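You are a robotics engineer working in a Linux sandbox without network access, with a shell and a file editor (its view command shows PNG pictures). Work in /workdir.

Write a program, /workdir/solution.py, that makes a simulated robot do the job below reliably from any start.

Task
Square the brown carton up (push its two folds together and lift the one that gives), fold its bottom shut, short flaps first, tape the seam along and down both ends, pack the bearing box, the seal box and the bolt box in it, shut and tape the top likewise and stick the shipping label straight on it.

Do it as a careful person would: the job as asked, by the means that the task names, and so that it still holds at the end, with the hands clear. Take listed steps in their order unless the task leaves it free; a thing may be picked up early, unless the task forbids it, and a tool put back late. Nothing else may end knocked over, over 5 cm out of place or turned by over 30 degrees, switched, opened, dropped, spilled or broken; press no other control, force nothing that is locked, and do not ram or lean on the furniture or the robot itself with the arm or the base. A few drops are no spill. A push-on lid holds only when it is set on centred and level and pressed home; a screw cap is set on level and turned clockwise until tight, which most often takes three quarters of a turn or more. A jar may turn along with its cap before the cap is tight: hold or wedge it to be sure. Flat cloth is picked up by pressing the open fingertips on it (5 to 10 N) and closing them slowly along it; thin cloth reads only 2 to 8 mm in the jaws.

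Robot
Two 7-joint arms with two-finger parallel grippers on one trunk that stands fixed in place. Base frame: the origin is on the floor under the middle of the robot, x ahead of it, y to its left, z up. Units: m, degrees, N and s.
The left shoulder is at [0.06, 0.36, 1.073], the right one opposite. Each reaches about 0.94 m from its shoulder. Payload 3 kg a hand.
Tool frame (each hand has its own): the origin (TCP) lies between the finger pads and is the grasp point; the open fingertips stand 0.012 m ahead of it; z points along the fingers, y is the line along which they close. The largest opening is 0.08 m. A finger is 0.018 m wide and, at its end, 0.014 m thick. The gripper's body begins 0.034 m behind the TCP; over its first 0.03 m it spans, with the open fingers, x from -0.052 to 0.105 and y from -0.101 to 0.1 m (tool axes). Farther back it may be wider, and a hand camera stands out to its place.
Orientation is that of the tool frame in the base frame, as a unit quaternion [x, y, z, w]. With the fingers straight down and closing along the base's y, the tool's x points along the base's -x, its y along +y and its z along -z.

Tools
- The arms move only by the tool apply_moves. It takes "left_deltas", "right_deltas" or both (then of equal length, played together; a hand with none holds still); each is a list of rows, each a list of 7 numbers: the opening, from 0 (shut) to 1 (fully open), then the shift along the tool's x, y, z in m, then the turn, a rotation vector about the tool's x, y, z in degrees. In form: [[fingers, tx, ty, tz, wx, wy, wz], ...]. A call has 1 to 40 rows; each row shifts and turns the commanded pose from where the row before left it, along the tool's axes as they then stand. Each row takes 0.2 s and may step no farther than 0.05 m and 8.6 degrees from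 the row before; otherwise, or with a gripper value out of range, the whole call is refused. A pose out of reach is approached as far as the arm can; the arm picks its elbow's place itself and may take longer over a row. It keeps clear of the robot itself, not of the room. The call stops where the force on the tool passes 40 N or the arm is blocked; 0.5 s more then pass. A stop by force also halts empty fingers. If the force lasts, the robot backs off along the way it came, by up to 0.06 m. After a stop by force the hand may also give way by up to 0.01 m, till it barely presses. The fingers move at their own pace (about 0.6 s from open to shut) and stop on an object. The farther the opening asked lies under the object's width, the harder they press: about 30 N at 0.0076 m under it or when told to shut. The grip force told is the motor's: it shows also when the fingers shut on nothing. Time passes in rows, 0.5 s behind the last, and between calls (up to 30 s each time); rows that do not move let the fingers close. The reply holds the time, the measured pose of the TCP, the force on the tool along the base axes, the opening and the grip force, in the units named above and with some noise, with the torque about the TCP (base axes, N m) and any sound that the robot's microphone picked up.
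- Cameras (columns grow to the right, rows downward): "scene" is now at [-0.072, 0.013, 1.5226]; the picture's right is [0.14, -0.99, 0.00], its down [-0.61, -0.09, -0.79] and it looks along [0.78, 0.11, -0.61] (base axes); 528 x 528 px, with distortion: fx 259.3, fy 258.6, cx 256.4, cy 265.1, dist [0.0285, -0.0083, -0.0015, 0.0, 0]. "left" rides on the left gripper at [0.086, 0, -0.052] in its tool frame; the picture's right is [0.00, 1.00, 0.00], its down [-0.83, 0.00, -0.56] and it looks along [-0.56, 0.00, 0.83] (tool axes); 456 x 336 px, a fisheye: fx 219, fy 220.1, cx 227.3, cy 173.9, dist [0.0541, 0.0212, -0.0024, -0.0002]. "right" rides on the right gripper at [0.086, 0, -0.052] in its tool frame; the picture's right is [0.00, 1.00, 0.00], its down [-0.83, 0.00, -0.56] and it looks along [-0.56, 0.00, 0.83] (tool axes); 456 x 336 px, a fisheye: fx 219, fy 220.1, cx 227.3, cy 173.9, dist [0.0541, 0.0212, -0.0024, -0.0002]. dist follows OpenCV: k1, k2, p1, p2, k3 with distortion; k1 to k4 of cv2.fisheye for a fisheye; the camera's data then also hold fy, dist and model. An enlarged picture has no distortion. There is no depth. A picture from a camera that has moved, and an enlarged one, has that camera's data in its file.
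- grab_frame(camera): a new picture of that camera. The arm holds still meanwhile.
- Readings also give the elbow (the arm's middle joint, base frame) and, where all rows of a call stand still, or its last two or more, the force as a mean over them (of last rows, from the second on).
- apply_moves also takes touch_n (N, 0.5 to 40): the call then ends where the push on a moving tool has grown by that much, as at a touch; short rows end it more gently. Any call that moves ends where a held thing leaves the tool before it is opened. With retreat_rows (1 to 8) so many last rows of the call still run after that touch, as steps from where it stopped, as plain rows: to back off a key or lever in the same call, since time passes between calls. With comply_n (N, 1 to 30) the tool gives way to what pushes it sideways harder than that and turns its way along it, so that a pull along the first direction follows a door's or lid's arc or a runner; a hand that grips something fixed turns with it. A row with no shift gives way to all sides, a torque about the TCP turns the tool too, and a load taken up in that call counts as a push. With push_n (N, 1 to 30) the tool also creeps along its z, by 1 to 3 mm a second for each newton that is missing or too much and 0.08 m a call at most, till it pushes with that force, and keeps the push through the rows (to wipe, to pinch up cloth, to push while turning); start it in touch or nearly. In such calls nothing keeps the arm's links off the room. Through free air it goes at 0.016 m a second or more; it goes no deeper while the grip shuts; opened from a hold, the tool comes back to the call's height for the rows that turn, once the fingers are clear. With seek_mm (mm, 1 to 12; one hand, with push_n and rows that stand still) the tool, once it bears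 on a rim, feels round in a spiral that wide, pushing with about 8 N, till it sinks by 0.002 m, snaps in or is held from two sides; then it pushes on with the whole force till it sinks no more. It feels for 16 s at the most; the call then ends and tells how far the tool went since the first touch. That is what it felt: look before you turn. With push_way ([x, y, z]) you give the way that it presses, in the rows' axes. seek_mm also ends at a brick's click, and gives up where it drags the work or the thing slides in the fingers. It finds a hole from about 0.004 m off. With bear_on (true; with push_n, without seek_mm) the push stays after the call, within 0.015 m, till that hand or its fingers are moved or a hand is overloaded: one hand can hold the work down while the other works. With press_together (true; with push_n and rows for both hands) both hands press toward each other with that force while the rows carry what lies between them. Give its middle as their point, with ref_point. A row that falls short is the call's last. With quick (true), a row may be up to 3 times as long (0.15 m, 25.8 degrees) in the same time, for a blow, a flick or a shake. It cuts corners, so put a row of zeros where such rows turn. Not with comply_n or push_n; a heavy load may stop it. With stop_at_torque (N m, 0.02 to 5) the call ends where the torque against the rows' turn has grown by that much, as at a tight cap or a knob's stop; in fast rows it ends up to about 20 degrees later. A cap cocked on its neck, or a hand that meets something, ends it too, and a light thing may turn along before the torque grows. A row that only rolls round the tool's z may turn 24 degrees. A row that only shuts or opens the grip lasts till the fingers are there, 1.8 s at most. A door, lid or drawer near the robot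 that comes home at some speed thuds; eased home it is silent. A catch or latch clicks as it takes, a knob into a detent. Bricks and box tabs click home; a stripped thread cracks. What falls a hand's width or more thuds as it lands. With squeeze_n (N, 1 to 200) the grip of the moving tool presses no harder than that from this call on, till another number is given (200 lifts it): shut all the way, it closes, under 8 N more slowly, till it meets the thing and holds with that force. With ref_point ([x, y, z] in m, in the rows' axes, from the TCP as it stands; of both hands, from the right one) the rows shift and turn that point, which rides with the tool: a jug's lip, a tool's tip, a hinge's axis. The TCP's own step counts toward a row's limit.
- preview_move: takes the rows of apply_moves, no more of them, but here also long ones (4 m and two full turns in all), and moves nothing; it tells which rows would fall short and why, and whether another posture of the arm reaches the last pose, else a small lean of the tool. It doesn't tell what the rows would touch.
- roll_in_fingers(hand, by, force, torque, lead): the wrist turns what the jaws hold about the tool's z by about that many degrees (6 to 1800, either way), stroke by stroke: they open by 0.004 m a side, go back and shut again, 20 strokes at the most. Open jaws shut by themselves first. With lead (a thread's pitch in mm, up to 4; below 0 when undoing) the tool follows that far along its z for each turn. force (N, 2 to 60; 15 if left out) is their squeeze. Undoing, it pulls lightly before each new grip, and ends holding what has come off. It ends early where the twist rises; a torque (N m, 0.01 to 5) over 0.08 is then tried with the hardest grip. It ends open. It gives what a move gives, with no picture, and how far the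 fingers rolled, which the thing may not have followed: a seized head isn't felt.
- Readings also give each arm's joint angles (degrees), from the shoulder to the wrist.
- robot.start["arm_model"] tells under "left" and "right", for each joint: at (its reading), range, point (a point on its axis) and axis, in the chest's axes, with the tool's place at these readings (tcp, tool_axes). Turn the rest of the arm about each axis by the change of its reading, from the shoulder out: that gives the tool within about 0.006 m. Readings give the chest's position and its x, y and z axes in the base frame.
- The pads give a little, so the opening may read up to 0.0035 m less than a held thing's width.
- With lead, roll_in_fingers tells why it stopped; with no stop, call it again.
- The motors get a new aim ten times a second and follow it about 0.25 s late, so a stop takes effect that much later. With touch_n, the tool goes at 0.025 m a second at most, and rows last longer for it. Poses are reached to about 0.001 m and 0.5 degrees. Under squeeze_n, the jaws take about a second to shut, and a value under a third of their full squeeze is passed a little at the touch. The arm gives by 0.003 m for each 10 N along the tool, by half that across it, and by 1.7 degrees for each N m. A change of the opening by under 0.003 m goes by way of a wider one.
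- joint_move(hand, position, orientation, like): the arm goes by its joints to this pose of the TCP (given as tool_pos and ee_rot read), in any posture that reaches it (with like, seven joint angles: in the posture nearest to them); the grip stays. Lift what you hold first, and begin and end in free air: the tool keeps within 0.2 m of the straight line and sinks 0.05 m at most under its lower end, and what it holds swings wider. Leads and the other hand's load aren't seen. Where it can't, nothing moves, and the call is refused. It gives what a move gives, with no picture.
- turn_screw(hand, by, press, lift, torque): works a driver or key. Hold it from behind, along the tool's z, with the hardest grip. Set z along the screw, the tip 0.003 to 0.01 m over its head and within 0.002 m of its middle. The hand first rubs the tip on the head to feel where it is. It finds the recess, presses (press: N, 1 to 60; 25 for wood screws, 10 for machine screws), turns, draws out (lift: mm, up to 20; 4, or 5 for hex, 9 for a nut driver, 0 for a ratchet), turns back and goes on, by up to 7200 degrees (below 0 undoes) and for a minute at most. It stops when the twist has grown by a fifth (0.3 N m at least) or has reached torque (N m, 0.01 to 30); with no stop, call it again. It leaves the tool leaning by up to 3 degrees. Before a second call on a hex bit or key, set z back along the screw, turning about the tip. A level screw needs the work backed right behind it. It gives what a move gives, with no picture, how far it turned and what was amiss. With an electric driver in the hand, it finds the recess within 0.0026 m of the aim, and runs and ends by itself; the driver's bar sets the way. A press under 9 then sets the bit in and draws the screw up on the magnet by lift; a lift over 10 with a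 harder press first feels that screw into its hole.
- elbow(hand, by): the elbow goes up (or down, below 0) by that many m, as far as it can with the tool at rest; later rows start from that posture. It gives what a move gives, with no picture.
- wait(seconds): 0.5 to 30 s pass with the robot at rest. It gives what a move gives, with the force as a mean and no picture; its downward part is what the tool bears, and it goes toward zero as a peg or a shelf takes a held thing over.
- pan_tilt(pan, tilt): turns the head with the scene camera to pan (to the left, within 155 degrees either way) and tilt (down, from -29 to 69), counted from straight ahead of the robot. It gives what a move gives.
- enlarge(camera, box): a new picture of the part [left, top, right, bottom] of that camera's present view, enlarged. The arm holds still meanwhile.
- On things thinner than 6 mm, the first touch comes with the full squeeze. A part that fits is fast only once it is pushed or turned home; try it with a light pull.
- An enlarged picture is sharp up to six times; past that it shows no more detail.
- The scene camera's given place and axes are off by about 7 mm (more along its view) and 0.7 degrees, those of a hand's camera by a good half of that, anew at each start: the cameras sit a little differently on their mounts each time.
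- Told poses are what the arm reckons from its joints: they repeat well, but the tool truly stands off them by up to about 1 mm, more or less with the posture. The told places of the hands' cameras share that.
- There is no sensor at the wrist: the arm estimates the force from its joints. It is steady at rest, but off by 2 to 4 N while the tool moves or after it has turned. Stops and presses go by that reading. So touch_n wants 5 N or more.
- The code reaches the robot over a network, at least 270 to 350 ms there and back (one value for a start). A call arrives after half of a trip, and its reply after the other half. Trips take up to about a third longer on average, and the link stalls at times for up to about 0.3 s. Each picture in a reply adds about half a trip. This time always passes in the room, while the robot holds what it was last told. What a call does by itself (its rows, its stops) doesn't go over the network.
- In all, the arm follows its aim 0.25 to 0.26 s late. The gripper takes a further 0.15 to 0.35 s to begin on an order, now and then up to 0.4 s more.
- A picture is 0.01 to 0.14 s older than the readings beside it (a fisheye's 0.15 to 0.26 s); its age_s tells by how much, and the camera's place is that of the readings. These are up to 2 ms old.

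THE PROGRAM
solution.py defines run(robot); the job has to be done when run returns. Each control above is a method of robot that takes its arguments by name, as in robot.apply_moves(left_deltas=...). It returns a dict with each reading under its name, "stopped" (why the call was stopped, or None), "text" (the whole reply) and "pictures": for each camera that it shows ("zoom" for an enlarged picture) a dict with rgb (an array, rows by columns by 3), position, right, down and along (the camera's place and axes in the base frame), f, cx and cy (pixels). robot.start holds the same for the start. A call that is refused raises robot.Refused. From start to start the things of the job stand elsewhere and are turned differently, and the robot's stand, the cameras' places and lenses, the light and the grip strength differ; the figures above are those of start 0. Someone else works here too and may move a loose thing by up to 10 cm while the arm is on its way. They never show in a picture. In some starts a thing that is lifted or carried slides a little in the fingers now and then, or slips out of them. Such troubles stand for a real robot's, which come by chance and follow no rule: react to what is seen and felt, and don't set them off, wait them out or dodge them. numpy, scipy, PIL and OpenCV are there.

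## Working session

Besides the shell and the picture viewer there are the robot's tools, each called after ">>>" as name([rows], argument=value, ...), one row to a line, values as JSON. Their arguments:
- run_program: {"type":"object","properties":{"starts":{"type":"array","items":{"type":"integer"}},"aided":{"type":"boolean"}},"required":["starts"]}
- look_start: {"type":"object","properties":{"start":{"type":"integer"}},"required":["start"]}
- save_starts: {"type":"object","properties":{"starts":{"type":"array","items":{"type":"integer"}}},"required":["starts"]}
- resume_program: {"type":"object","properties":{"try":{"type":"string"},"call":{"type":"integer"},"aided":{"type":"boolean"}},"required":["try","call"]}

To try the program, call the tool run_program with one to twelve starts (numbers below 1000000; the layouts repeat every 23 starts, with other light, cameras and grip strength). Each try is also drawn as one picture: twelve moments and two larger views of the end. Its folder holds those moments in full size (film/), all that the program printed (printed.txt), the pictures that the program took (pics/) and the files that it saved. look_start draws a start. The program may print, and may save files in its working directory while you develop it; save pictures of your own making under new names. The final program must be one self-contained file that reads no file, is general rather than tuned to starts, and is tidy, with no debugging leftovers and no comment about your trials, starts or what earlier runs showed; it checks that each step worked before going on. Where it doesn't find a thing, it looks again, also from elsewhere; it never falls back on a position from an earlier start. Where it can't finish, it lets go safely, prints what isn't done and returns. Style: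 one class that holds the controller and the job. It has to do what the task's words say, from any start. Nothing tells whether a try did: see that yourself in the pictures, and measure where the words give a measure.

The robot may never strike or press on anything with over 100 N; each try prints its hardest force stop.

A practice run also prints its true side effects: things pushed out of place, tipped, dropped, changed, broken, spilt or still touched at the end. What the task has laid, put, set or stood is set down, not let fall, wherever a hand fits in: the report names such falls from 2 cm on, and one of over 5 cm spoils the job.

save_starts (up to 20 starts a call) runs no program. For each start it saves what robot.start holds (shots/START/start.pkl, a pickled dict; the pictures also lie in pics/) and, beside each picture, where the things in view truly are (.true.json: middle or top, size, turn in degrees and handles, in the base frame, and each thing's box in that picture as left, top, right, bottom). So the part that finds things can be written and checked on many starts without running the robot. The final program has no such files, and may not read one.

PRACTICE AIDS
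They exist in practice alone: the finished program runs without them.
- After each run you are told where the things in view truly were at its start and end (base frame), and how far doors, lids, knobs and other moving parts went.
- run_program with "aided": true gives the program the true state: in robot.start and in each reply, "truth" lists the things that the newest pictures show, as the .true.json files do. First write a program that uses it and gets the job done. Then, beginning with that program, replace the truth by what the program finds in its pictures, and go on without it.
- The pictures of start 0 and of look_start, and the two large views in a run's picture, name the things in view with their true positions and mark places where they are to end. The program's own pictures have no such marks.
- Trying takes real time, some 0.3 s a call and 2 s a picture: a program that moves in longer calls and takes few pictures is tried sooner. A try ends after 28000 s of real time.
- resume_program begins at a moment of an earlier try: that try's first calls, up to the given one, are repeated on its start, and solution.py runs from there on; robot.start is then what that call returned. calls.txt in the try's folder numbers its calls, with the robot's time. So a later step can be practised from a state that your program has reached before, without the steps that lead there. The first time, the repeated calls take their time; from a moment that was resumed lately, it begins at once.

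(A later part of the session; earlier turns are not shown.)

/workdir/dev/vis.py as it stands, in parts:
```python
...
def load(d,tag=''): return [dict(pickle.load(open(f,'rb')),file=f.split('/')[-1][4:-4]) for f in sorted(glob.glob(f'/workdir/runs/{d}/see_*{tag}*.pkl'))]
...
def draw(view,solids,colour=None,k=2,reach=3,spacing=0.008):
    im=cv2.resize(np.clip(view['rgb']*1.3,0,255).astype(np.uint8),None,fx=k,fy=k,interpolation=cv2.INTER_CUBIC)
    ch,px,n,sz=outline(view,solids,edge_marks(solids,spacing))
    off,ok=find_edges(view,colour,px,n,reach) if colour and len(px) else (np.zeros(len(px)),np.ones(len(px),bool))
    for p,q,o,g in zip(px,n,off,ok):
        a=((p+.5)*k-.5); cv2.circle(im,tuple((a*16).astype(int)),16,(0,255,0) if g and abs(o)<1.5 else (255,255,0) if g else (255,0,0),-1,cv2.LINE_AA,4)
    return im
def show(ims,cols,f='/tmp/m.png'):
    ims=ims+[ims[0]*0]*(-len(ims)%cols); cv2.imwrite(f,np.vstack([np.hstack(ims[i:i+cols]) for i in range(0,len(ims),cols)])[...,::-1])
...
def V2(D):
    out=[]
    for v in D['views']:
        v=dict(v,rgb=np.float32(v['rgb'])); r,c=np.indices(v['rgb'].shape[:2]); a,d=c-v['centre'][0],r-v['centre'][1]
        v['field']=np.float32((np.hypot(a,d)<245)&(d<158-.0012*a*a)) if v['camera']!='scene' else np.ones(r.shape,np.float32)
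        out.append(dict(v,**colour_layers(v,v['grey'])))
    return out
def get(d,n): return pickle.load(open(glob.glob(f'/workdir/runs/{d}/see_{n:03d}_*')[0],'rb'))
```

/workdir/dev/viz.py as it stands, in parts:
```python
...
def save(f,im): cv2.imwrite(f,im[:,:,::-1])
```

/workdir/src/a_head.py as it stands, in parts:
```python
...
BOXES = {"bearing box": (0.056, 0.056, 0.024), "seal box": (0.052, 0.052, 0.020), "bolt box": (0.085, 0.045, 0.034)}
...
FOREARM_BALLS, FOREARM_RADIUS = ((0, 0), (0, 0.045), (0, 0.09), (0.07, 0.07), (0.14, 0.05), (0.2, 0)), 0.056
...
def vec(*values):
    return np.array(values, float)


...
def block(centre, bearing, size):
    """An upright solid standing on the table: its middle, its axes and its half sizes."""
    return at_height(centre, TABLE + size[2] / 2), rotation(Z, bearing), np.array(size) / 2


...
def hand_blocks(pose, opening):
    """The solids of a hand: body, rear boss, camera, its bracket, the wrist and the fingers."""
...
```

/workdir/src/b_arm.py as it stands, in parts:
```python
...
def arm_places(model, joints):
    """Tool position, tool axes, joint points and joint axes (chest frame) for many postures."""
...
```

```bash
cd /workdir; cat src/d_ctrl.py src/j_job.py; cat dev/vis.py; ls runs/067_start52 | head -40
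```

```text
class CartonJob:
    """The controller of the two arms and their cameras, and the job that is done with them."""

    def __init__(self, robot):
        self.robot = robot
        self.state = robot.start
        self.models = robot.start["arm_model"]
        self.aim = {hand: self.measured(hand) for hand in HANDS}
        self.jaws = {hand: 1.0 for hand in HANDS}
        self.parked = set()
        self.heard = []
        self.carried = None
        self.mounts = {camera: np.zeros(6) for camera in CAMERAS}
        self.head = None
        self.greys = {}
        self.views = []
        self.sighted = False
        self.doubted = np.zeros(3)
        self.centre, self.bearing, self.shear = WORK_SPOT.copy(), 0.0, 2.0
        self.lying, self.rim, self.folds = True, RIM_BOTTOM_UP, np.zeros(4)
        self.gun_rest = self.gun_hold = None
        self.label = self.label_hold = None
        self.boxes = {}

    # ------------------------------------------------------------------------ motion

    def call(self, control, **arguments):
        """Use one of the robot's controls and keep its readings and the sounds that it heard."""
        try:
            reply = getattr(self.robot, control)(**arguments)
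        except self.robot.Refused as refusal:
            raise RuntimeError(f"{control} was refused: {refusal}") from refusal
        if "left_tool_pos" in reply:
            self.state = reply
        for line in reply["text"].splitlines():
            if line.startswith("heard:"):
                self.heard += [sound.strip() for sound in line[len("heard:"):].split(",")]
        return reply

    def measured(self, hand):
        return np.array(self.state[hand + "_tool_pos"]), Rotation.from_quat(self.state[hand + "_ee_rot"]).as_matrix()

    def opening(self, hand):
        return self.state[hand + "_opening"]

    def give(self, hand):
        """How far a hand is held off its aim by what it touches."""
        return self.measured(hand)[0] - self.aim[hand][0]

    def row_to(self, hand, pose):
        """The row that takes a hand's aim to a pose, rounded as the robot rounds it so that no error adds up."""
        point, axes = self.aim[hand]
        shift = np.round(axes.T @ (pose[0] - point), 4)
        turn = np.round(Rotation.from_matrix(axes.T @ pose[1]).as_rotvec(degrees=True), 1)
        self.aim[hand] = point + axes @ shift, axes @ Rotation.from_rotvec(turn, degrees=True).as_matrix()
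        return [self.jaws[hand], *shift.tolist(), *turn.tolist()]

    def move(self, left=None, right=None, step=0.04, turn=8.0, jaws=None, **options):
        """Lead one hand or both, in step with each other, through a pose or a list of poses."""
        ways = {hand: way if isinstance(way, list) else [way] for hand, way in zip(HANDS, (left, right)) if way}
        paths = {hand: [self.aim[hand]] for hand in ways}
        for goals in zip(*ways.values()):
            count = max(steps_between(paths[hand][-1], goal, step, turn) for hand, goal in zip(ways, goals))
            for hand, goal in zip(ways, goals):
                paths[hand] += interpolate(paths[hand][-1], goal, count)
        self.parked -= set(ways)
        if jaws is not None:
            self.jaws.update(dict.fromkeys(ways, jaws))
        for first in range(0, len(paths[next(iter(ways))]) - 1, 40):
            rows = {hand + "_deltas": [self.row_to(hand, pose) for pose in path[first + 1:first + 41]]
                    for hand, path in paths.items()}
            reply = self.call("apply_moves", **rows, **options)
            if reply["stopped"] or "out of reach" in reply["text"]:
                self.aim = {hand: self.measured(hand) for hand in HANDS}
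                if "touch_n" in options and "as much as was asked" in reply["text"]:
                    return
                raise RuntimeError(reply["stopped"] or "a pose was out of reach")

    def move_both(self, *pairs, **options):
        self.move([pair[0] for pair in pairs], [pair[1] for pair in pairs], **options)

    def grip(self, hand, jaws, squeeze=200):
        self.jaws[hand] = jaws
        self.call("apply_moves", **{hand + "_deltas": [[jaws, 0, 0, 0, 0, 0, 0]]}, squeeze_n=squeeze)
        return self.opening(hand)

    def swing_to(self, hand, pose, posture):
        """Take a hand through free air to a pose, by its joints and into a posture near the given one."""
        if posture is None:
            raise RuntimeError("a pose is out of reach")
        self.parked.discard(hand)
        reply = self.call("joint_move", hand=hand, position=pose[0].tolist(),
                          orientation=Rotation.from_matrix(pose[1]).as_quat().tolist(),
                          like=[float(angle) for angle in posture])
        if reply["stopped"]:
            self.aim = {hand: self.measured(hand) for hand in HANDS}
            raise RuntimeError(reply["stopped"])
        self.aim[hand] = pose

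    def begin(self, step, left=None, right=None, height=0.19):
        """Bring the hands high above the first poses of a step, in the postures that suit it, and glance at the carton."""
        hovers = {hand: lifted(pose, self.rim + height) for hand, pose in zip(HANDS, (left, right)) if pose}
        for hand, hover in hovers.items():
            aside = Y * (0.1 if hand == "left" else -0.1) * (len(hovers) - 1)
            self.swing_to(hand, shifted(hover, aside), POSTURES[step][HANDS.index(hand)])
        if len(hovers) == 2:
            self.move(**hovers)
        self.confirm("carton", "scene", self.carton_shape())

    def plan(self, hand, way, obstacles=(), least_bend=-math.inf):
        """The posture in which to begin a way, and the joints' margin along it."""
        chest, axes = np.array(self.state["chest position"]), np.array(self.state["chest axes"])
        path = [(axes @ (point - chest), axes @ tool) for point, tool in densify(way)]
        solids = [(axes @ (middle - chest), axes @ sides, half) for middle, sides, half in obstacles]
        return best_posture(self.models[hand], path, np.array(self.state[hand + "_joint angles"]), solids, least_bend)

    def stretch(self, hand, pose):
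        """How far from its shoulder the wrist of an arm would be at a pose."""
        shoulder = np.array(self.state["chest position"]) + self.models[hand]["point"][0]
        to_shoulder = shoulder - (pose[0] - pose[1][:, 2] * WRIST)
        along = to_shoulder @ pose[1][:, 2]
        return math.hypot(along, math.sqrt(to_shoulder @ to_shoulder - along ** 2) - 0.088)

    def in_reach(self, hand, pose):
        """A pose, drawn back toward the robot as far as the arm needs it."""
        poses = [shifted(pose, -X * back) for back in np.arange(0, 0.2, 0.01)]
        return next((pose for pose in poses if self.stretch(hand, pose) < FULL_STRETCH - 0.015), poses[-1])

    def park(self, *hands):
        """Raise the hands clear of the carton and take them to where their cameras overlook it."""
        hands = [hand for hand in hands or HANDS if hand not in self.parked]
        low = {hand: self.in_reach(hand, lifted(self.aim[hand], self.rim + 0.17)) for hand in hands
               if self.aim[hand][0][2] < self.rim + 0.16}
        if low:
            self.move(**low)
        for hand in hands:
            side, distance = (heading(120), 0.19) if hand == "left" else (heading(-72), 0.17)
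            self.swing_to(hand, (at_height(WORK_SPOT + side * distance, self.rim + 0.25), leaning(side, 8)),
                          POSTURES["park"][HANDS.index(hand)])
            self.sighted = False
        wide = {hand: self.aim[hand] for hand in hands if self.jaws[hand] < 1}
        if wide:
            self.move(**wide, jaws=1.0)
        self.parked.update(hands)

    def stand_aside(self):
        """Take the parked right hand out of the left arm's way."""
        self.move(right=shifted(self.aim["right"], vec(-0.15, -0.15, 0)))

    def withdraw(self, hands):
        """Set down what is carried, let go and take the hands clear."""
        carried, self.carried = self.carried, None
        with contextlib.suppress(RuntimeError):
            if carried and self.opening(carried[0]) > 0.01:
                carried[1]()
        for hand in set(hands) - self.parked:
            with contextlib.suppress(RuntimeError):
                self.grip(hand, min(1.0, self.opening(hand) / SPAN + 0.15))
                self.move(**{hand: shifted(self.aim[hand], (Z - self.aim[hand][1][:, 2]) * 0.02)}, step=0.01)
        with contextlib.suppress(RuntimeError):
            self.park(*hands)
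        self.sighted = False

    def persist(self, name, done, action, hands=HANDS):
        """Repeat an action until its check passes, withdrawing after each setback."""
        for attempts_left in range(ATTEMPTS, -1, -1):
            try:
                if done():
                    return
                if attempts_left:
                    action()
            except RuntimeError as setback:
                print(f"Setback in {name}: {setback}")
                self.withdraw(hands)
        raise RuntimeError(f"{name} has not worked")

    # ------------------------------------------------------------------------ the job

    def steps(self):
        """Each step of the job: its name, the check that it is done, and its action."""
        def shutting(end):
            return [(f"folding the short {end} flaps", lambda: self.has_folds(SHORT, 35, 120), self.fold_short_flaps),
                    (f"shutting and taping the {end}", self.is_taped, self.tape_seam)]

        tidying = ("putting the tape gun back", lambda: not self.gun_rest, self.fetch_gun_back)
        return [
            ("calibrating the cameras", lambda: self.mounts["left"].any(), self.calibrate),
            ("setting the carton up", lambda: self.stands(RIM_BOTTOM_UP), self.stand_bottom_up),
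            *shutting("bottom"),
            tidying,
            ("turning the carton upright", lambda: self.stands(RIM_UPRIGHT), self.turn_upright),
            *[("spreading the top flaps", partial(self.has_folds, flaps, -90, -28), partial(self.spread_flaps, flaps))
              for flaps in (SHORT, LONG)],
            *[(f"packing the {name}", partial(self.is_packed, name), partial(self.pack_box, name)) for name in BOXES],
            ("raising the long top flaps", lambda: self.has_folds(LONG, -26, 30), self.raise_long_flaps),
            *shutting("top"),
            ("sticking the label on", self.is_labelled, self.stick_label),
            tidying,
        ]

    def run(self):
        steps = self.steps()
        for index, step in enumerate(steps):
            try:
                self.persist(*step)
            except RuntimeError:
                self.withdraw(HANDS)
                print("Not done:", "; ".join(name for name, _, _ in steps[index:]))
                return
        print("The carton is packed, taped and labelled.")
"""vision test bench on saved see_*.pkl"""
import glob,pickle,time,sys
exec(''.join(open(f).read() for f in sorted(glob.glob('/workdir/src/[a-c]_*.py'))))
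np.set_printoptions(precision=4,suppress=True,linewidth=170)
def load(d,tag=''): return [dict(pickle.load(open(f,'rb')),file=f.split('/')[-1][4:-4]) for f in sorted(glob.glob(f'/workdir/runs/{d}/see_*{tag}*.pkl'))]
def pose(D,h): return np.array(D['state'][h+'_tool_pos']),Rotation.from_quat(D['state'][h+'_ee_rot']).as_matrix()
def draw(view,solids,colour=None,k=2,reach=3,spacing=0.008):
    im=cv2.resize(np.clip(view['rgb']*1.3,0,255).astype(np.uint8),None,fx=k,fy=k,interpolation=cv2.INTER_CUBIC)
    ch,px,n,sz=outline(view,solids,edge_marks(solids,spacing))
    off,ok=find_edges(view,colour,px,n,reach) if colour and len(px) else (np.zeros(len(px)),np.ones(len(px),bool))
    for p,q,o,g in zip(px,n,off,ok):
        a=((p+.5)*k-.5); cv2.circle(im,tuple((a*16).astype(int)),16,(0,255,0) if g and abs(o)<1.5 else (255,255,0) if g else (255,0,0),-1,cv2.LINE_AA,4)
    return im
def show(ims,cols,f='/tmp/m.png'):
    ims=ims+[ims[0]*0]*(-len(ims)%cols); cv2.imwrite(f,np.vstack([np.hstack(ims[i:i+cols]) for i in range(0,len(ims),cols)])[...,::-1])
def mkview(D,h,grey=None,mount=np.zeros(6)):
    P=D['pics'][h]; v=dict(position=P['position'],axes=np.column_stack([P['right'],P['down'],P['along']]),focal=vec(P['f'],P['fy']),centre=vec(P['cx'],P['cy']),dist=P['dist'],rgb=P['rgb'].astype(np.float32))
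    v=remounted(v,mount); rows,cols=np.indices(P['rgb'].shape[:2]); a,d=cols-P['cx'],rows-P['cy']
    v['field']=((np.hypot(a,d)<245)&(d<158-.0012*a*a)).astype(np.float32)
    v['screens']=[(m,a,hf+0.003) for k in HANDS for m,a,hf in hand_blocks(pose(D,k),D['state'][k+'_opening'])[(5 if k==h else 0):]]
    return v if grey is None else dict(v,**colour_layers(v,grey))
def true_lying(T):
    H=[(w,e,vec(*t['pivot']),vec(*t['axis'])) for w in('front','back') for e in('top','bottom') for t in [T.get(f'brown carton {w} {e} flap')] if t]
    sh=T['brown carton left wall']['now'] if 'brown carton left wall' in T else 180-T.get('brown carton back wall',{'now':178})['now']
    b=float(np.mean([wrap(math.degrees(math.atan2(a[1],a[0]))-90,180) for *_,a in H]))
    c=np.mean([p+heading(b)*(.0505 if e=='bottom' else -.0505)+heading(b+90)*WIDTH*cos(sh)*(.5 if w=='back' else -.5) for w,e,p,a in H],0); return vec(c[0],c[1],b,sh)
def true_stand(D):
    T=D['truth']; G=lambda ws:[(w,vec(*t['pivot']),vec(*t['axis'])) for w in ws for e in('top','bottom') for t in [T.get(f'brown carton {w} {e} flap')] if t]
    H=G(('front','back'))
    if not H: return None
    b=float(np.mean([wrap(math.degrees(math.atan2(a[1],a[0]))-135,180)+45 for *_,a in H])); d=heading(b)*(WIDTH+BOARD)/2; out=[]
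    for w,p,a in H: g=np.sign(d@(D['job']['centre']-p)); out.append(p+d*g); flip=(g>0)!=(w=='front')
    c=np.mean(out,0); k='bottom' if D['job']['rim']>.9 else 'top'; f=[T.get(f'brown carton {w} {k} flap',{}).get('now',np.nan) for w in('front','back','left','right')]
    if flip: f[:2]=f[1],f[0]
    return vec(c[0],c[1],b,90,*f)
def rem(v,m): return remounted(v,m[:6])
RUNS={0:['058_start0'],1:['058_start1'],2:['058_start2'],3:['058_start3'],9:['056_start9','057_start9']}

_C={}
def cal(st):
    if st not in _C:
        M=pickle.load(open('/tmp/mounts.pkl','rb')); F=load(f'060_start{st}')[0]; _C[st]={h:(bench_grey(mkview(F,h)),M[st,6][i]) for i,h in enumerate(HANDS)}
    return _C[st]
def views(st,D): return [mkview(D,h,*cal(st)[h]) for h in D['pics'] if h!='scene']
def V2(D):
    out=[]
    for v in D['views']:
        v=dict(v,rgb=np.float32(v['rgb'])); r,c=np.indices(v['rgb'].shape[:2]); a,d=c-v['centre'][0],r-v['centre'][1]
        v['field']=np.float32((np.hypot(a,d)<245)&(d<158-.0012*a*a)) if v['camera']!='scene' else np.ones(r.shape,np.float32)
        out.append(dict(v,**colour_layers(v,v['grey'])))
    return out
def get(d,n): return pickle.load(open(glob.glob(f'/workdir/runs/{d}/see_{n:03d}_*')[0],'rb'))
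calls.txt
film
film.png
log.txt
pics
printed.txt
see_000_carton.pkl
see_001_confcarton.pkl
see_002_carton.pkl
see_003_confcarton.pkl
see_004_carton.pkl
see_005_confcarton.pkl
see_006_carton.pkl
see_007_confcarton.pkl
see_008_carton.pkl
see_009_confcarton.pkl
see_010_carton.pkl
see_011_confcarton.pkl
see_012_carton.pkl
see_013_confcarton.pkl
see_014_carton.pkl
see_015_tapegun.pkl
see_016_conftapegun.pkl
see_017_held.pkl
see_018_carton.pkl
see_019_carton.pkl
see_020_confcarton.pkl
see_021_carton.pkl
see_022_confcarton.pkl
see_023_carton.pkl
see_024_confcarton.pkl
see_025_carton.pkl
see_026_confcarton.pkl
see_027_carton.pkl
see_028_confcarton.pkl
see_029_carton.pkl
see_030_label.pkl
see_031_bearingbox.pkl
see_032_sealbox.pkl
see_033_boltbox.pkl
```

```bash
cd /workdir; cat > /tmp/v.py <<'E'
exec(open('/workdir/dev/vis.py').read())
ims=[]
for n in (37,40,43):
    D=get('067_start52',n); v=V2(D)[0]
    ims.append(draw(v,[block(vec(.704,.381,0),117,BOXES['bearing box'])],'bearing box',k=2)[:672,:912])
    if n==43:
        for k,t in D['truth'].items():
            if 'flap' not in k and 'wall' not in k: print(k,{a:(np.round(b,3).tolist() if not isinstance(b,(str,dict)) else b) for a,b in t.items() if a in('middle','top','size','turn','yaw')})
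show(ims,2)
E
python3 /tmp/v.py; grep -n "def feeder_shape" -A14 src/c_vision.py; grep -n "def label_shape" -A8 src/c_vision.py
```

```text
brown carton {'size': [0.21, 0.101, 0.004], 'yaw': -180.0}
bearing box {'size': [0.056, 0.056, 0.024], 'yaw': -63.0}
brown carton inside {'top': [0.649, -0.054, 0.748], 'size': [0.198, 0.138], 'yaw': -180.0}
seal box {'size': [0.052, 0.052, 0.02], 'yaw': -123.0}
bolt box {'size': [0.085, 0.045, 0.034], 'yaw': -104.0}
shipping label {'size': [0.076, 0.114, 0.0], 'yaw': -85.0}
blue tape gun {'size': [0.307, 0.125, 0.058], 'yaw': 25.0}
label feeder {'size': [0.12, 0.118, 0.075], 'yaw': -85.0}
leaflet {'size': [0.42, 0.193, 0.265], 'yaw': -89.0}
67:def feeder_shape(x, y, bearing):
68-    return [block(vec(x, y, 0) + heading(bearing) * FEEDER_OFFSET, bearing, FEEDER_SIZE)]
69-
70-
71-# ---------------------------------------------------------------------------- pictures
72-
73-def optics(picture, lens):
74-    """The place, the axes and the lens of the camera that took a picture."""
75-    return {"position": np.array(picture["position"]),
76-            "axes": np.column_stack([picture["right"], picture["down"], picture["along"]]),
77-            "focal": vec(picture["f"], picture.get("fy", picture["f"])),
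78-            "centre": vec(picture["cx"], picture["cy"]), "dist": lens}
79-
80-
81-def remounted(view, mount):
56:def label_shape(x, y, bearing, height=LABEL_HEIGHT):
57-    return [(vec(x, y, height), rotation(Z, bearing), vec(LABEL_LENGTH / 2, LABEL_WIDTH / 2, 0.0002))]
58-
59-
60-def hanging_shape(pinch, axes, droop):
61-    """The label held by its first strip, with the other two hanging down from it by `droop`."""
62-    fold, hanging = pinch + axes[:, 0] * (STRIP - PINCH_DEPTH), axes @ rotation(Y, droop)
63-    return [(fold - axes[:, 0] * STRIP / 2, axes, vec(STRIP / 2, LABEL_WIDTH / 2, 0.0002)),
64-            (fold + hanging[:, 0] * STRIP, hanging, vec(STRIP, LABEL_WIDTH / 2, 0.0002))]
```

View /tmp/m.png

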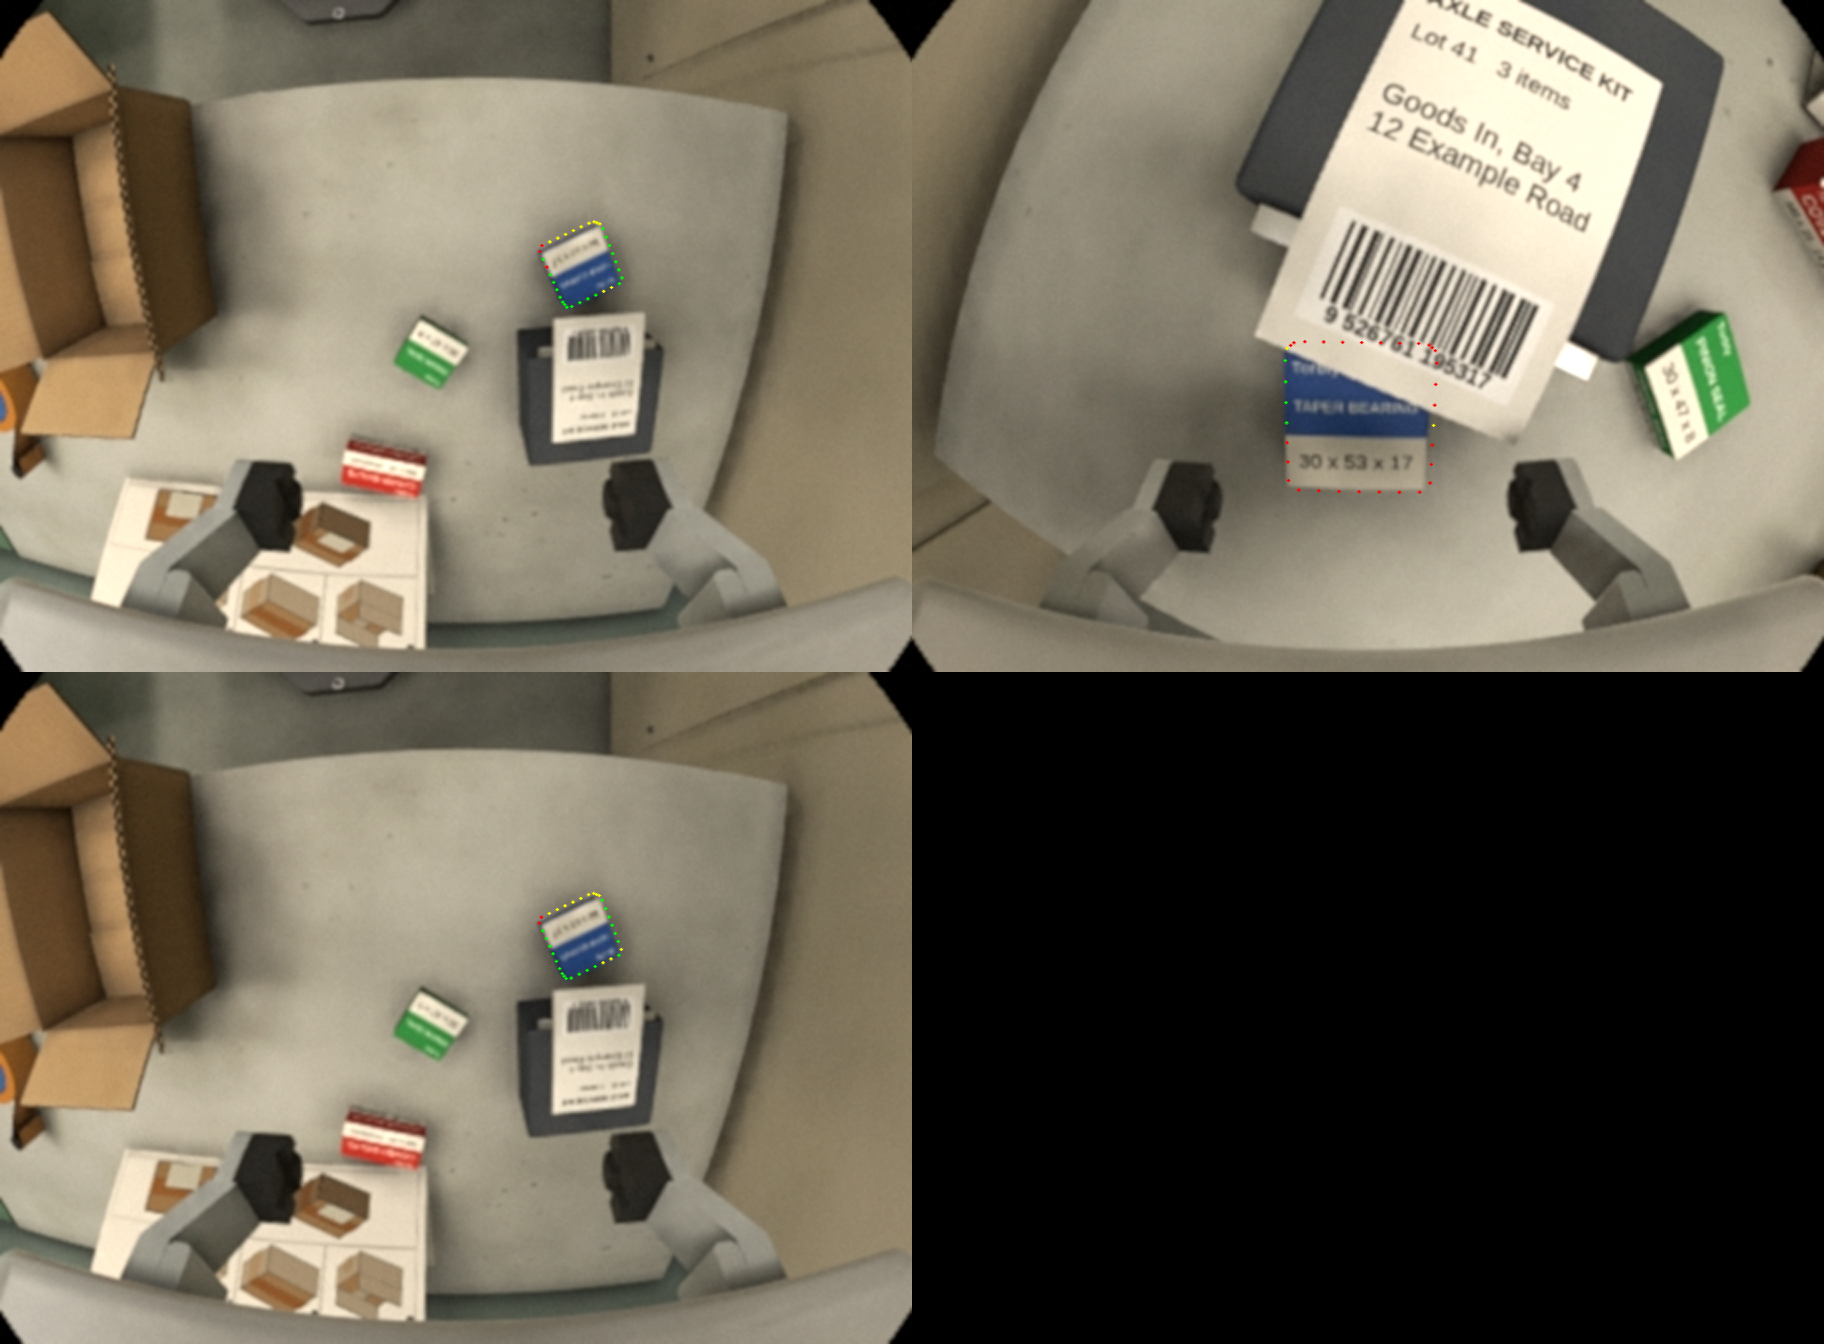

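```bash
cd /workdir; ls runs/067_start52/film; tail -30 runs/067_start52/calls.txt | cut -c1-200; tail -5 runs/067_start52/printed.txt | cut -c1-300
```

```text
00_0s.png
01_22s.png
02_59s.png
03_99s.png
04_144s.png
05_186s.png
06_258s.png
07_333s.png
08_460s.png
09_576s.png
10_751s.png
11_828s.png
366 776.2 s joint_move
367 778.0 s apply_moves
368 780.0 s apply_moves
369 781.1 s apply_moves
370 782.8 s apply_moves
371 784.3 s apply_moves
372 786.0 s apply_moves
373 787.7 s apply_moves
374 790.7 s joint_move
375 793.5 s joint_move
376 793.8 s grab_frame
377 794.5 s grab_frame
378 799.0 s apply_moves
379 801.3 s joint_move
380 801.6 s grab_frame
381 802.4 s grab_frame
382 803.1 s grab_frame
383 803.9 s grab_frame
384 808.9 s joint_move
385 810.6 s apply_moves
386 812.4 s apply_moves
387 814.0 s apply_moves
388 815.6 s apply_moves
389 817.3 s apply_moves
390 819.0 s apply_moves
391 820.7 s apply_moves
392 824.1 s joint_move
393 826.2 s joint_move
394 826.6 s grab_frame
395 827.2 s grab_frame
Setback in packing the bearing box: stopped in row 5 (left hand): the force on the tool passed its limit at 53 N (the readings are from after the stop); the commanded pose is now the measured one
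Setback in packing the bearing box: stopped in row 5 (left hand): the force on the tool passed its limit at 50 N (the readings are from after the stop); the commanded pose is now the measured one
Setback in packing the bearing box: stopped in row 5 (left hand): the force on the tool passed its limit at 58 N (the readings are from after the stop); the commanded pose is now the measured one
Setback in packing the bearing box: stopped in row 5 (left hand): the force on the tool passed its limit at 54 N (the readings are from after the stop); the commanded pose is now the measured one
Setback in packing the bearing box: stopped in row 5 (left hand): the force on the tool passed its limit at 53 N (the readings are from after the stop); the commanded pose is now the measured one
```

View /workdir/runs/067_start52/film.png

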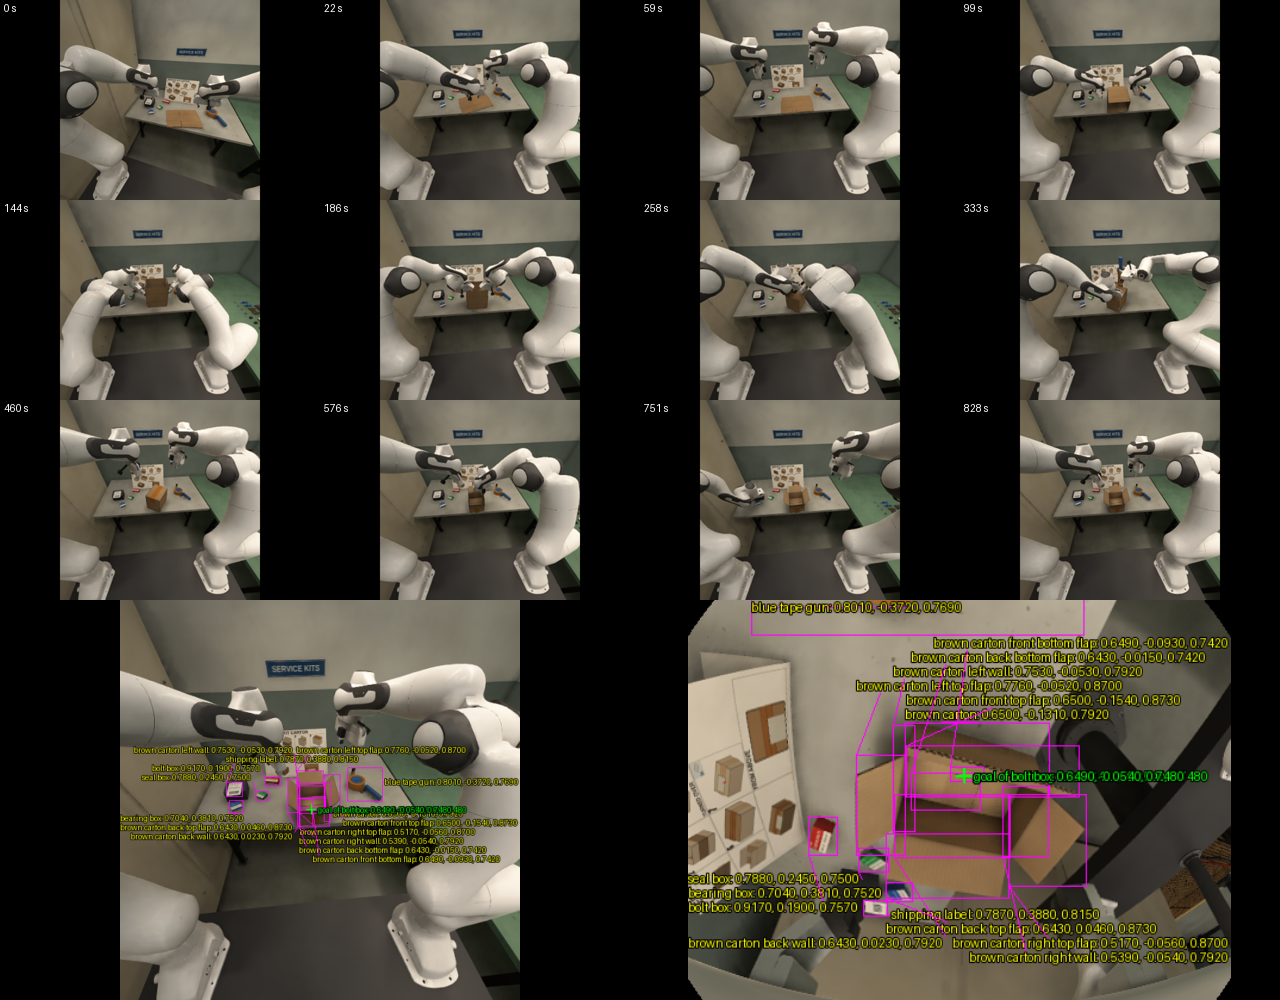

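```bash
cd /workdir; python3 -c "
from PIL import Image
im=Image.open('runs/067_start52/film/10_751s.png'); print(im.size); im.crop((0,im.size[1]*30//100,im.size[0]*45//100,im.size[1]*70//100)).resize((1188,1056),Image.BICUBIC).save('/tmp/m.png')"; grep -n "t7[45][0-9]" runs/067_start52/log.txt | cut -c1-120; grep SETBACK runs/067_start52/log.txt | cut -c170-260
```

```text
(640, 400)
319:  pack_box:1610        t746 | l [705 379 834] e[ 0.2 -0.2 -0.8] F[-3  1 -2] o76 w87.5[-38.3,-38.3,-36.7,-36.1]
321:  pack_box:1612        t748 | l [706 378 821] e[0. 0. 0.] F[-6  3  4] o77 w87.5[-38.3,-38.3,-36.7,-36.1]
323:  withdraw:848         t749 | r [ 562 -372 1093] e[ 0.2  0.  -0.1] F[2 4 1] o80 w87.5[-38.3,-38.3,-36.7,-36.1]
324:  withdraw:849         t751 | r [ 563 -374 1133] e[0.  0.5 0.1] F[ 2  3 -2] o80 w87.5[-38.3,-38.3,-36.7,-36.1]
325:  withdraw:848         t752 | l [705 379 822] e[-0.8  0.3  0.3] F[-3  1  0] o80 w87.5[-38.3,-38.3,-36.7,-36.1]
326:  withdraw:849         t754 | l [697 376 860] e[-0.4  0.7  0.5] F[-3  1  0] o80 w87.5[-38.3,-38.3,-36.7,-36.1]
327:  park:825             t755 | l [ 699  375 1014] e[ 1.6 -0.3  0.7] F[-4  3 -2] o80 w87.5[-38.3,-38.3,-36.7,-36.1]


measured one') {'left': [-35, 40, 32, 113, -84, 24, -88], 'right': [-11, -7, 7, 123, 9, 68,
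measured one') {'left': [-34, 40, 31, 113, -84, 23, -88], 'right': [-11, -7, 7, 123, 9, 67,
measured one') {'left': [-35, 40, 32, 113, -86, 23, -87], 'right': [-11, -7, 7, 123, 9, 67,
measured one') {'left': [-35, 40, 32, 113, -85, 23, -88], 'right': [-11, -7, 7, 123, 9, 68,
measured one') {'left': [-35, 40, 32, 113, -85, 23, -88], 'right': [-12, -7, 7, 123, 9, 67,
```

View /tmp/m.png

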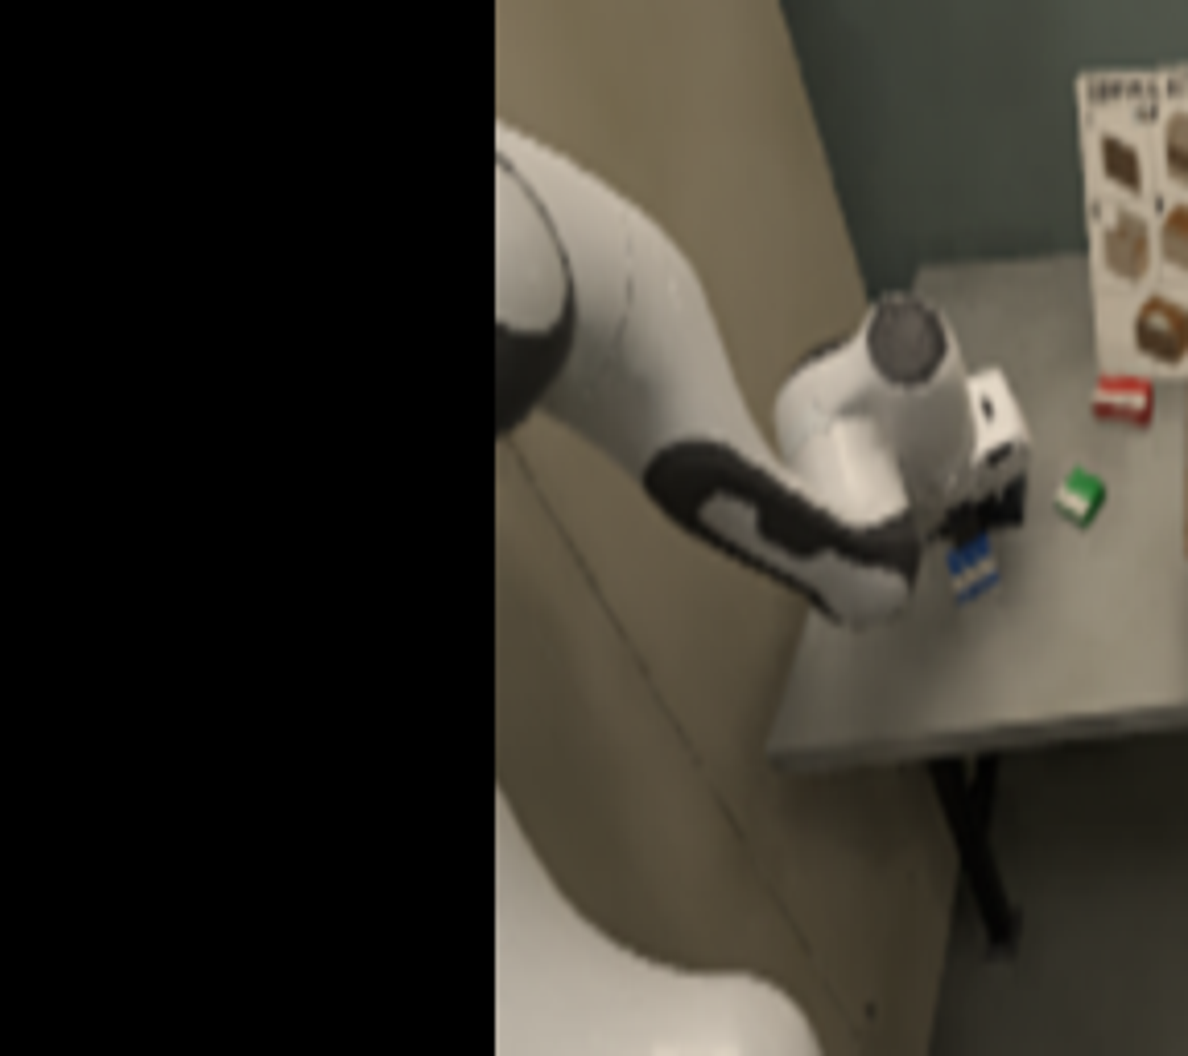

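```bash
cd /workdir; cat > /tmp/v.py <<'E'
exec(open('/workdir/dev/vis.py').read())
D=get('067_start52',43)
S=pickle.load(open(sorted(glob.glob('/workdir/runs/067_start52/state_*'))[0],'rb'))
print(S.keys() if isinstance(S,dict) else type(S))
M=S['models']['left'] if 'models' in S else None
print(np.array(M['range']).T)
for q in ([-48,23,49,118,-55,33,-112],[-36,38,34,114,-80,28,-93],[-35,40,32,113,-84,24,-88]):
    t,a,p,ax=arm_places(M,np.array([q],float)); c=vec(0,0,1.0731)
    print(t[0]+c,'z',a[0][:,2],'x',a[0][:,0]); print('elbow',p[0,3]+c,'j6',p[0,5]+c,'j6 axis',ax[0,5],'j5 axis',ax[0,4],'j7',p[0,6]+c)
    balls=[p[0,5]+ax[0,4]*b-ax[0,5]*s+c for b,s in FOREARM_BALLS]
    hb=hand_blocks((t[0]+c,a[0]),0.076)
    print([np.round(min(np.linalg.norm(np.maximum(np.abs((b-m)@s)-h,0)) for m,s,h in hb[:4])-FOREARM_RADIUS,3) for b in balls])
E
python3 /tmp/v.py; grep -h "SETBACK.*force on the tool" runs/06[1-7]*/log.txt | sed 's/.*limit at//; s/(the readings.*measured one.)//' | cut -c1-110 | head -30
```

```text
dict_keys(['aim', 'jaws', 'parked', 'heard', 'mounts', 'head', 'greys', 'sighted', 'doubted', 'centre', 'bearing', 'shear', 'lying', 'rim', 'folds', 'gun_rest', 'gun_hold', 'label', 'label_hold', 'boxes', 'npic'])
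SETBACK RuntimeError("stopped in row 8 (left hand): the force on the tool changed by as much as was asked; the
SETBACK RuntimeError("stopped in row 8 (left hand): the force on the tool changed by as much as was asked; the
SETBACK RuntimeError("stopped in row 8 (left hand): the force on the tool changed by as much as was asked; the
 40 N  {'left': [12, 24, 24, 116, -26, 24, 24], 'right': [-3, 58, 31, 60, -29, 74, -15]}
 40 N  {'left': [12, 24, 24, 116, -26, 24, 24], 'right': [-4, 57, 32, 63, -30, 74, -14]}
 40 N  {'left': [12, 24, 24, 116, -26, 24, 24], 'right': [-4, 58, 32, 62, -29, 74, -14]}
 40 N  {'left': [12, 23, 24, 116, -26, 24, 24], 'right': [-3, 57, 31, 62, -29, 74, -14]}
 40 N  {'left': [12, 23, 24, 116, -26, 24, 24], 'right': [-4, 58, 32, 62, -30, 74, -14]}
 40 N  {'left': [-13, 61, 56, 74, -13, 66, -90], 'right': [-47, 28, 86, 142, 151, 48, -61]}
 53 N  {'left': [-35, 40, 32, 113, -84, 24, -88], 'right': [-11, -7, 7, 123, 9, 68, -116]}
 50 N  {'left': [-34, 40, 31, 113, -84, 23, -88], 'right': [-11, -7, 7, 123, 9, 67, -116]}
 58 N  {'left': [-35, 40, 32, 113, -86, 23, -87], 'right': [-11, -7, 7, 123, 9, 67, -116]}
 54 N  {'left': [-35, 40, 32, 113, -85, 23, -88], 'right': [-11, -7, 7, 123, 9, 68, -116]}
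 53 N  {'left': [-35, 40, 32, 113, -85, 23, -88], 'right': [-12, -7, 7, 123, 9, 67, -116]}Traceback (most recent call last):
  File "/tmp/v.py", line 6, in <module>
    print(np.array(M['range']).T)
                   ~^^^^^^^^^
TypeError: 'NoneType' object is not subscriptable
```

```bash
cd /workdir; ls shots | head -30 | tr '\n' ' '; sed -i "s#^S=.*##; s#^print(S.keys.*##; s#^M=.*#M=pickle.load(open('/workdir/shots/6/start.pkl','rb'))['arm_model']['left']#" /tmp/v.py; python3 /tmp/v.py
```

```text
0 1 10 11 12 13 14 15 16 17 18 19 2 20 21 22 3 4 5 6 7 8 9 [[-164.  -99. -164.    6. -164.  -33. -209.]
 [ 164.   99.  164.  174.  164.  179.  119.]]
[0.7043 0.3787 0.9763] z [ 0.3879  0.1984 -0.9001] x [0.7852 0.4403 0.4354]
elbow [0.2223 0.4471 1.3429] j6 [0.5587 0.3947 1.1471] j6 axis [0.5473 0.7362 0.3981] j5 axis [-0.7293  0.1859  0.6585] j7 [0.6655 0.3589 1.0663]
[np.float64(0.052), np.float64(0.065), np.float64(0.088), np.float64(0.134), np.float64(0.188), np.float64(0.236)]
[0.7022 0.3829 0.8355] z [ 0.3866  0.22   -0.8956] x [0.7944 0.4139 0.4446]
elbow [0.2882 0.4687 1.28  ] j6 [0.5774 0.4132 1.0202] j6 axis [0.7688 0.4595 0.4448] j5 axis [-0.5806  0.2097  0.7868] j7 [0.6636 0.361  0.925 ]
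[np.float64(0.051), np.float64(0.055), np.float64(0.075), np.float64(0.123), np.float64(0.183), np.float64(0.239)]
[0.7048 0.3786 0.8215] z [ 0.4184  0.1785 -0.8905] x [0.7748 0.4415 0.4525]
elbow [0.2954 0.4714 1.2702] j6 [0.5789 0.4204 1.0032] j6 axis [0.7909 0.4105 0.4539] j5 axis [-0.564   0.2006  0.8011] j7 [0.6629 0.3608 0.9106]
[np.float64(0.051), np.float64(0.053), np.float64(0.071), np.float64(0.122), np.float64(0.185), np.float64(0.242)]
```

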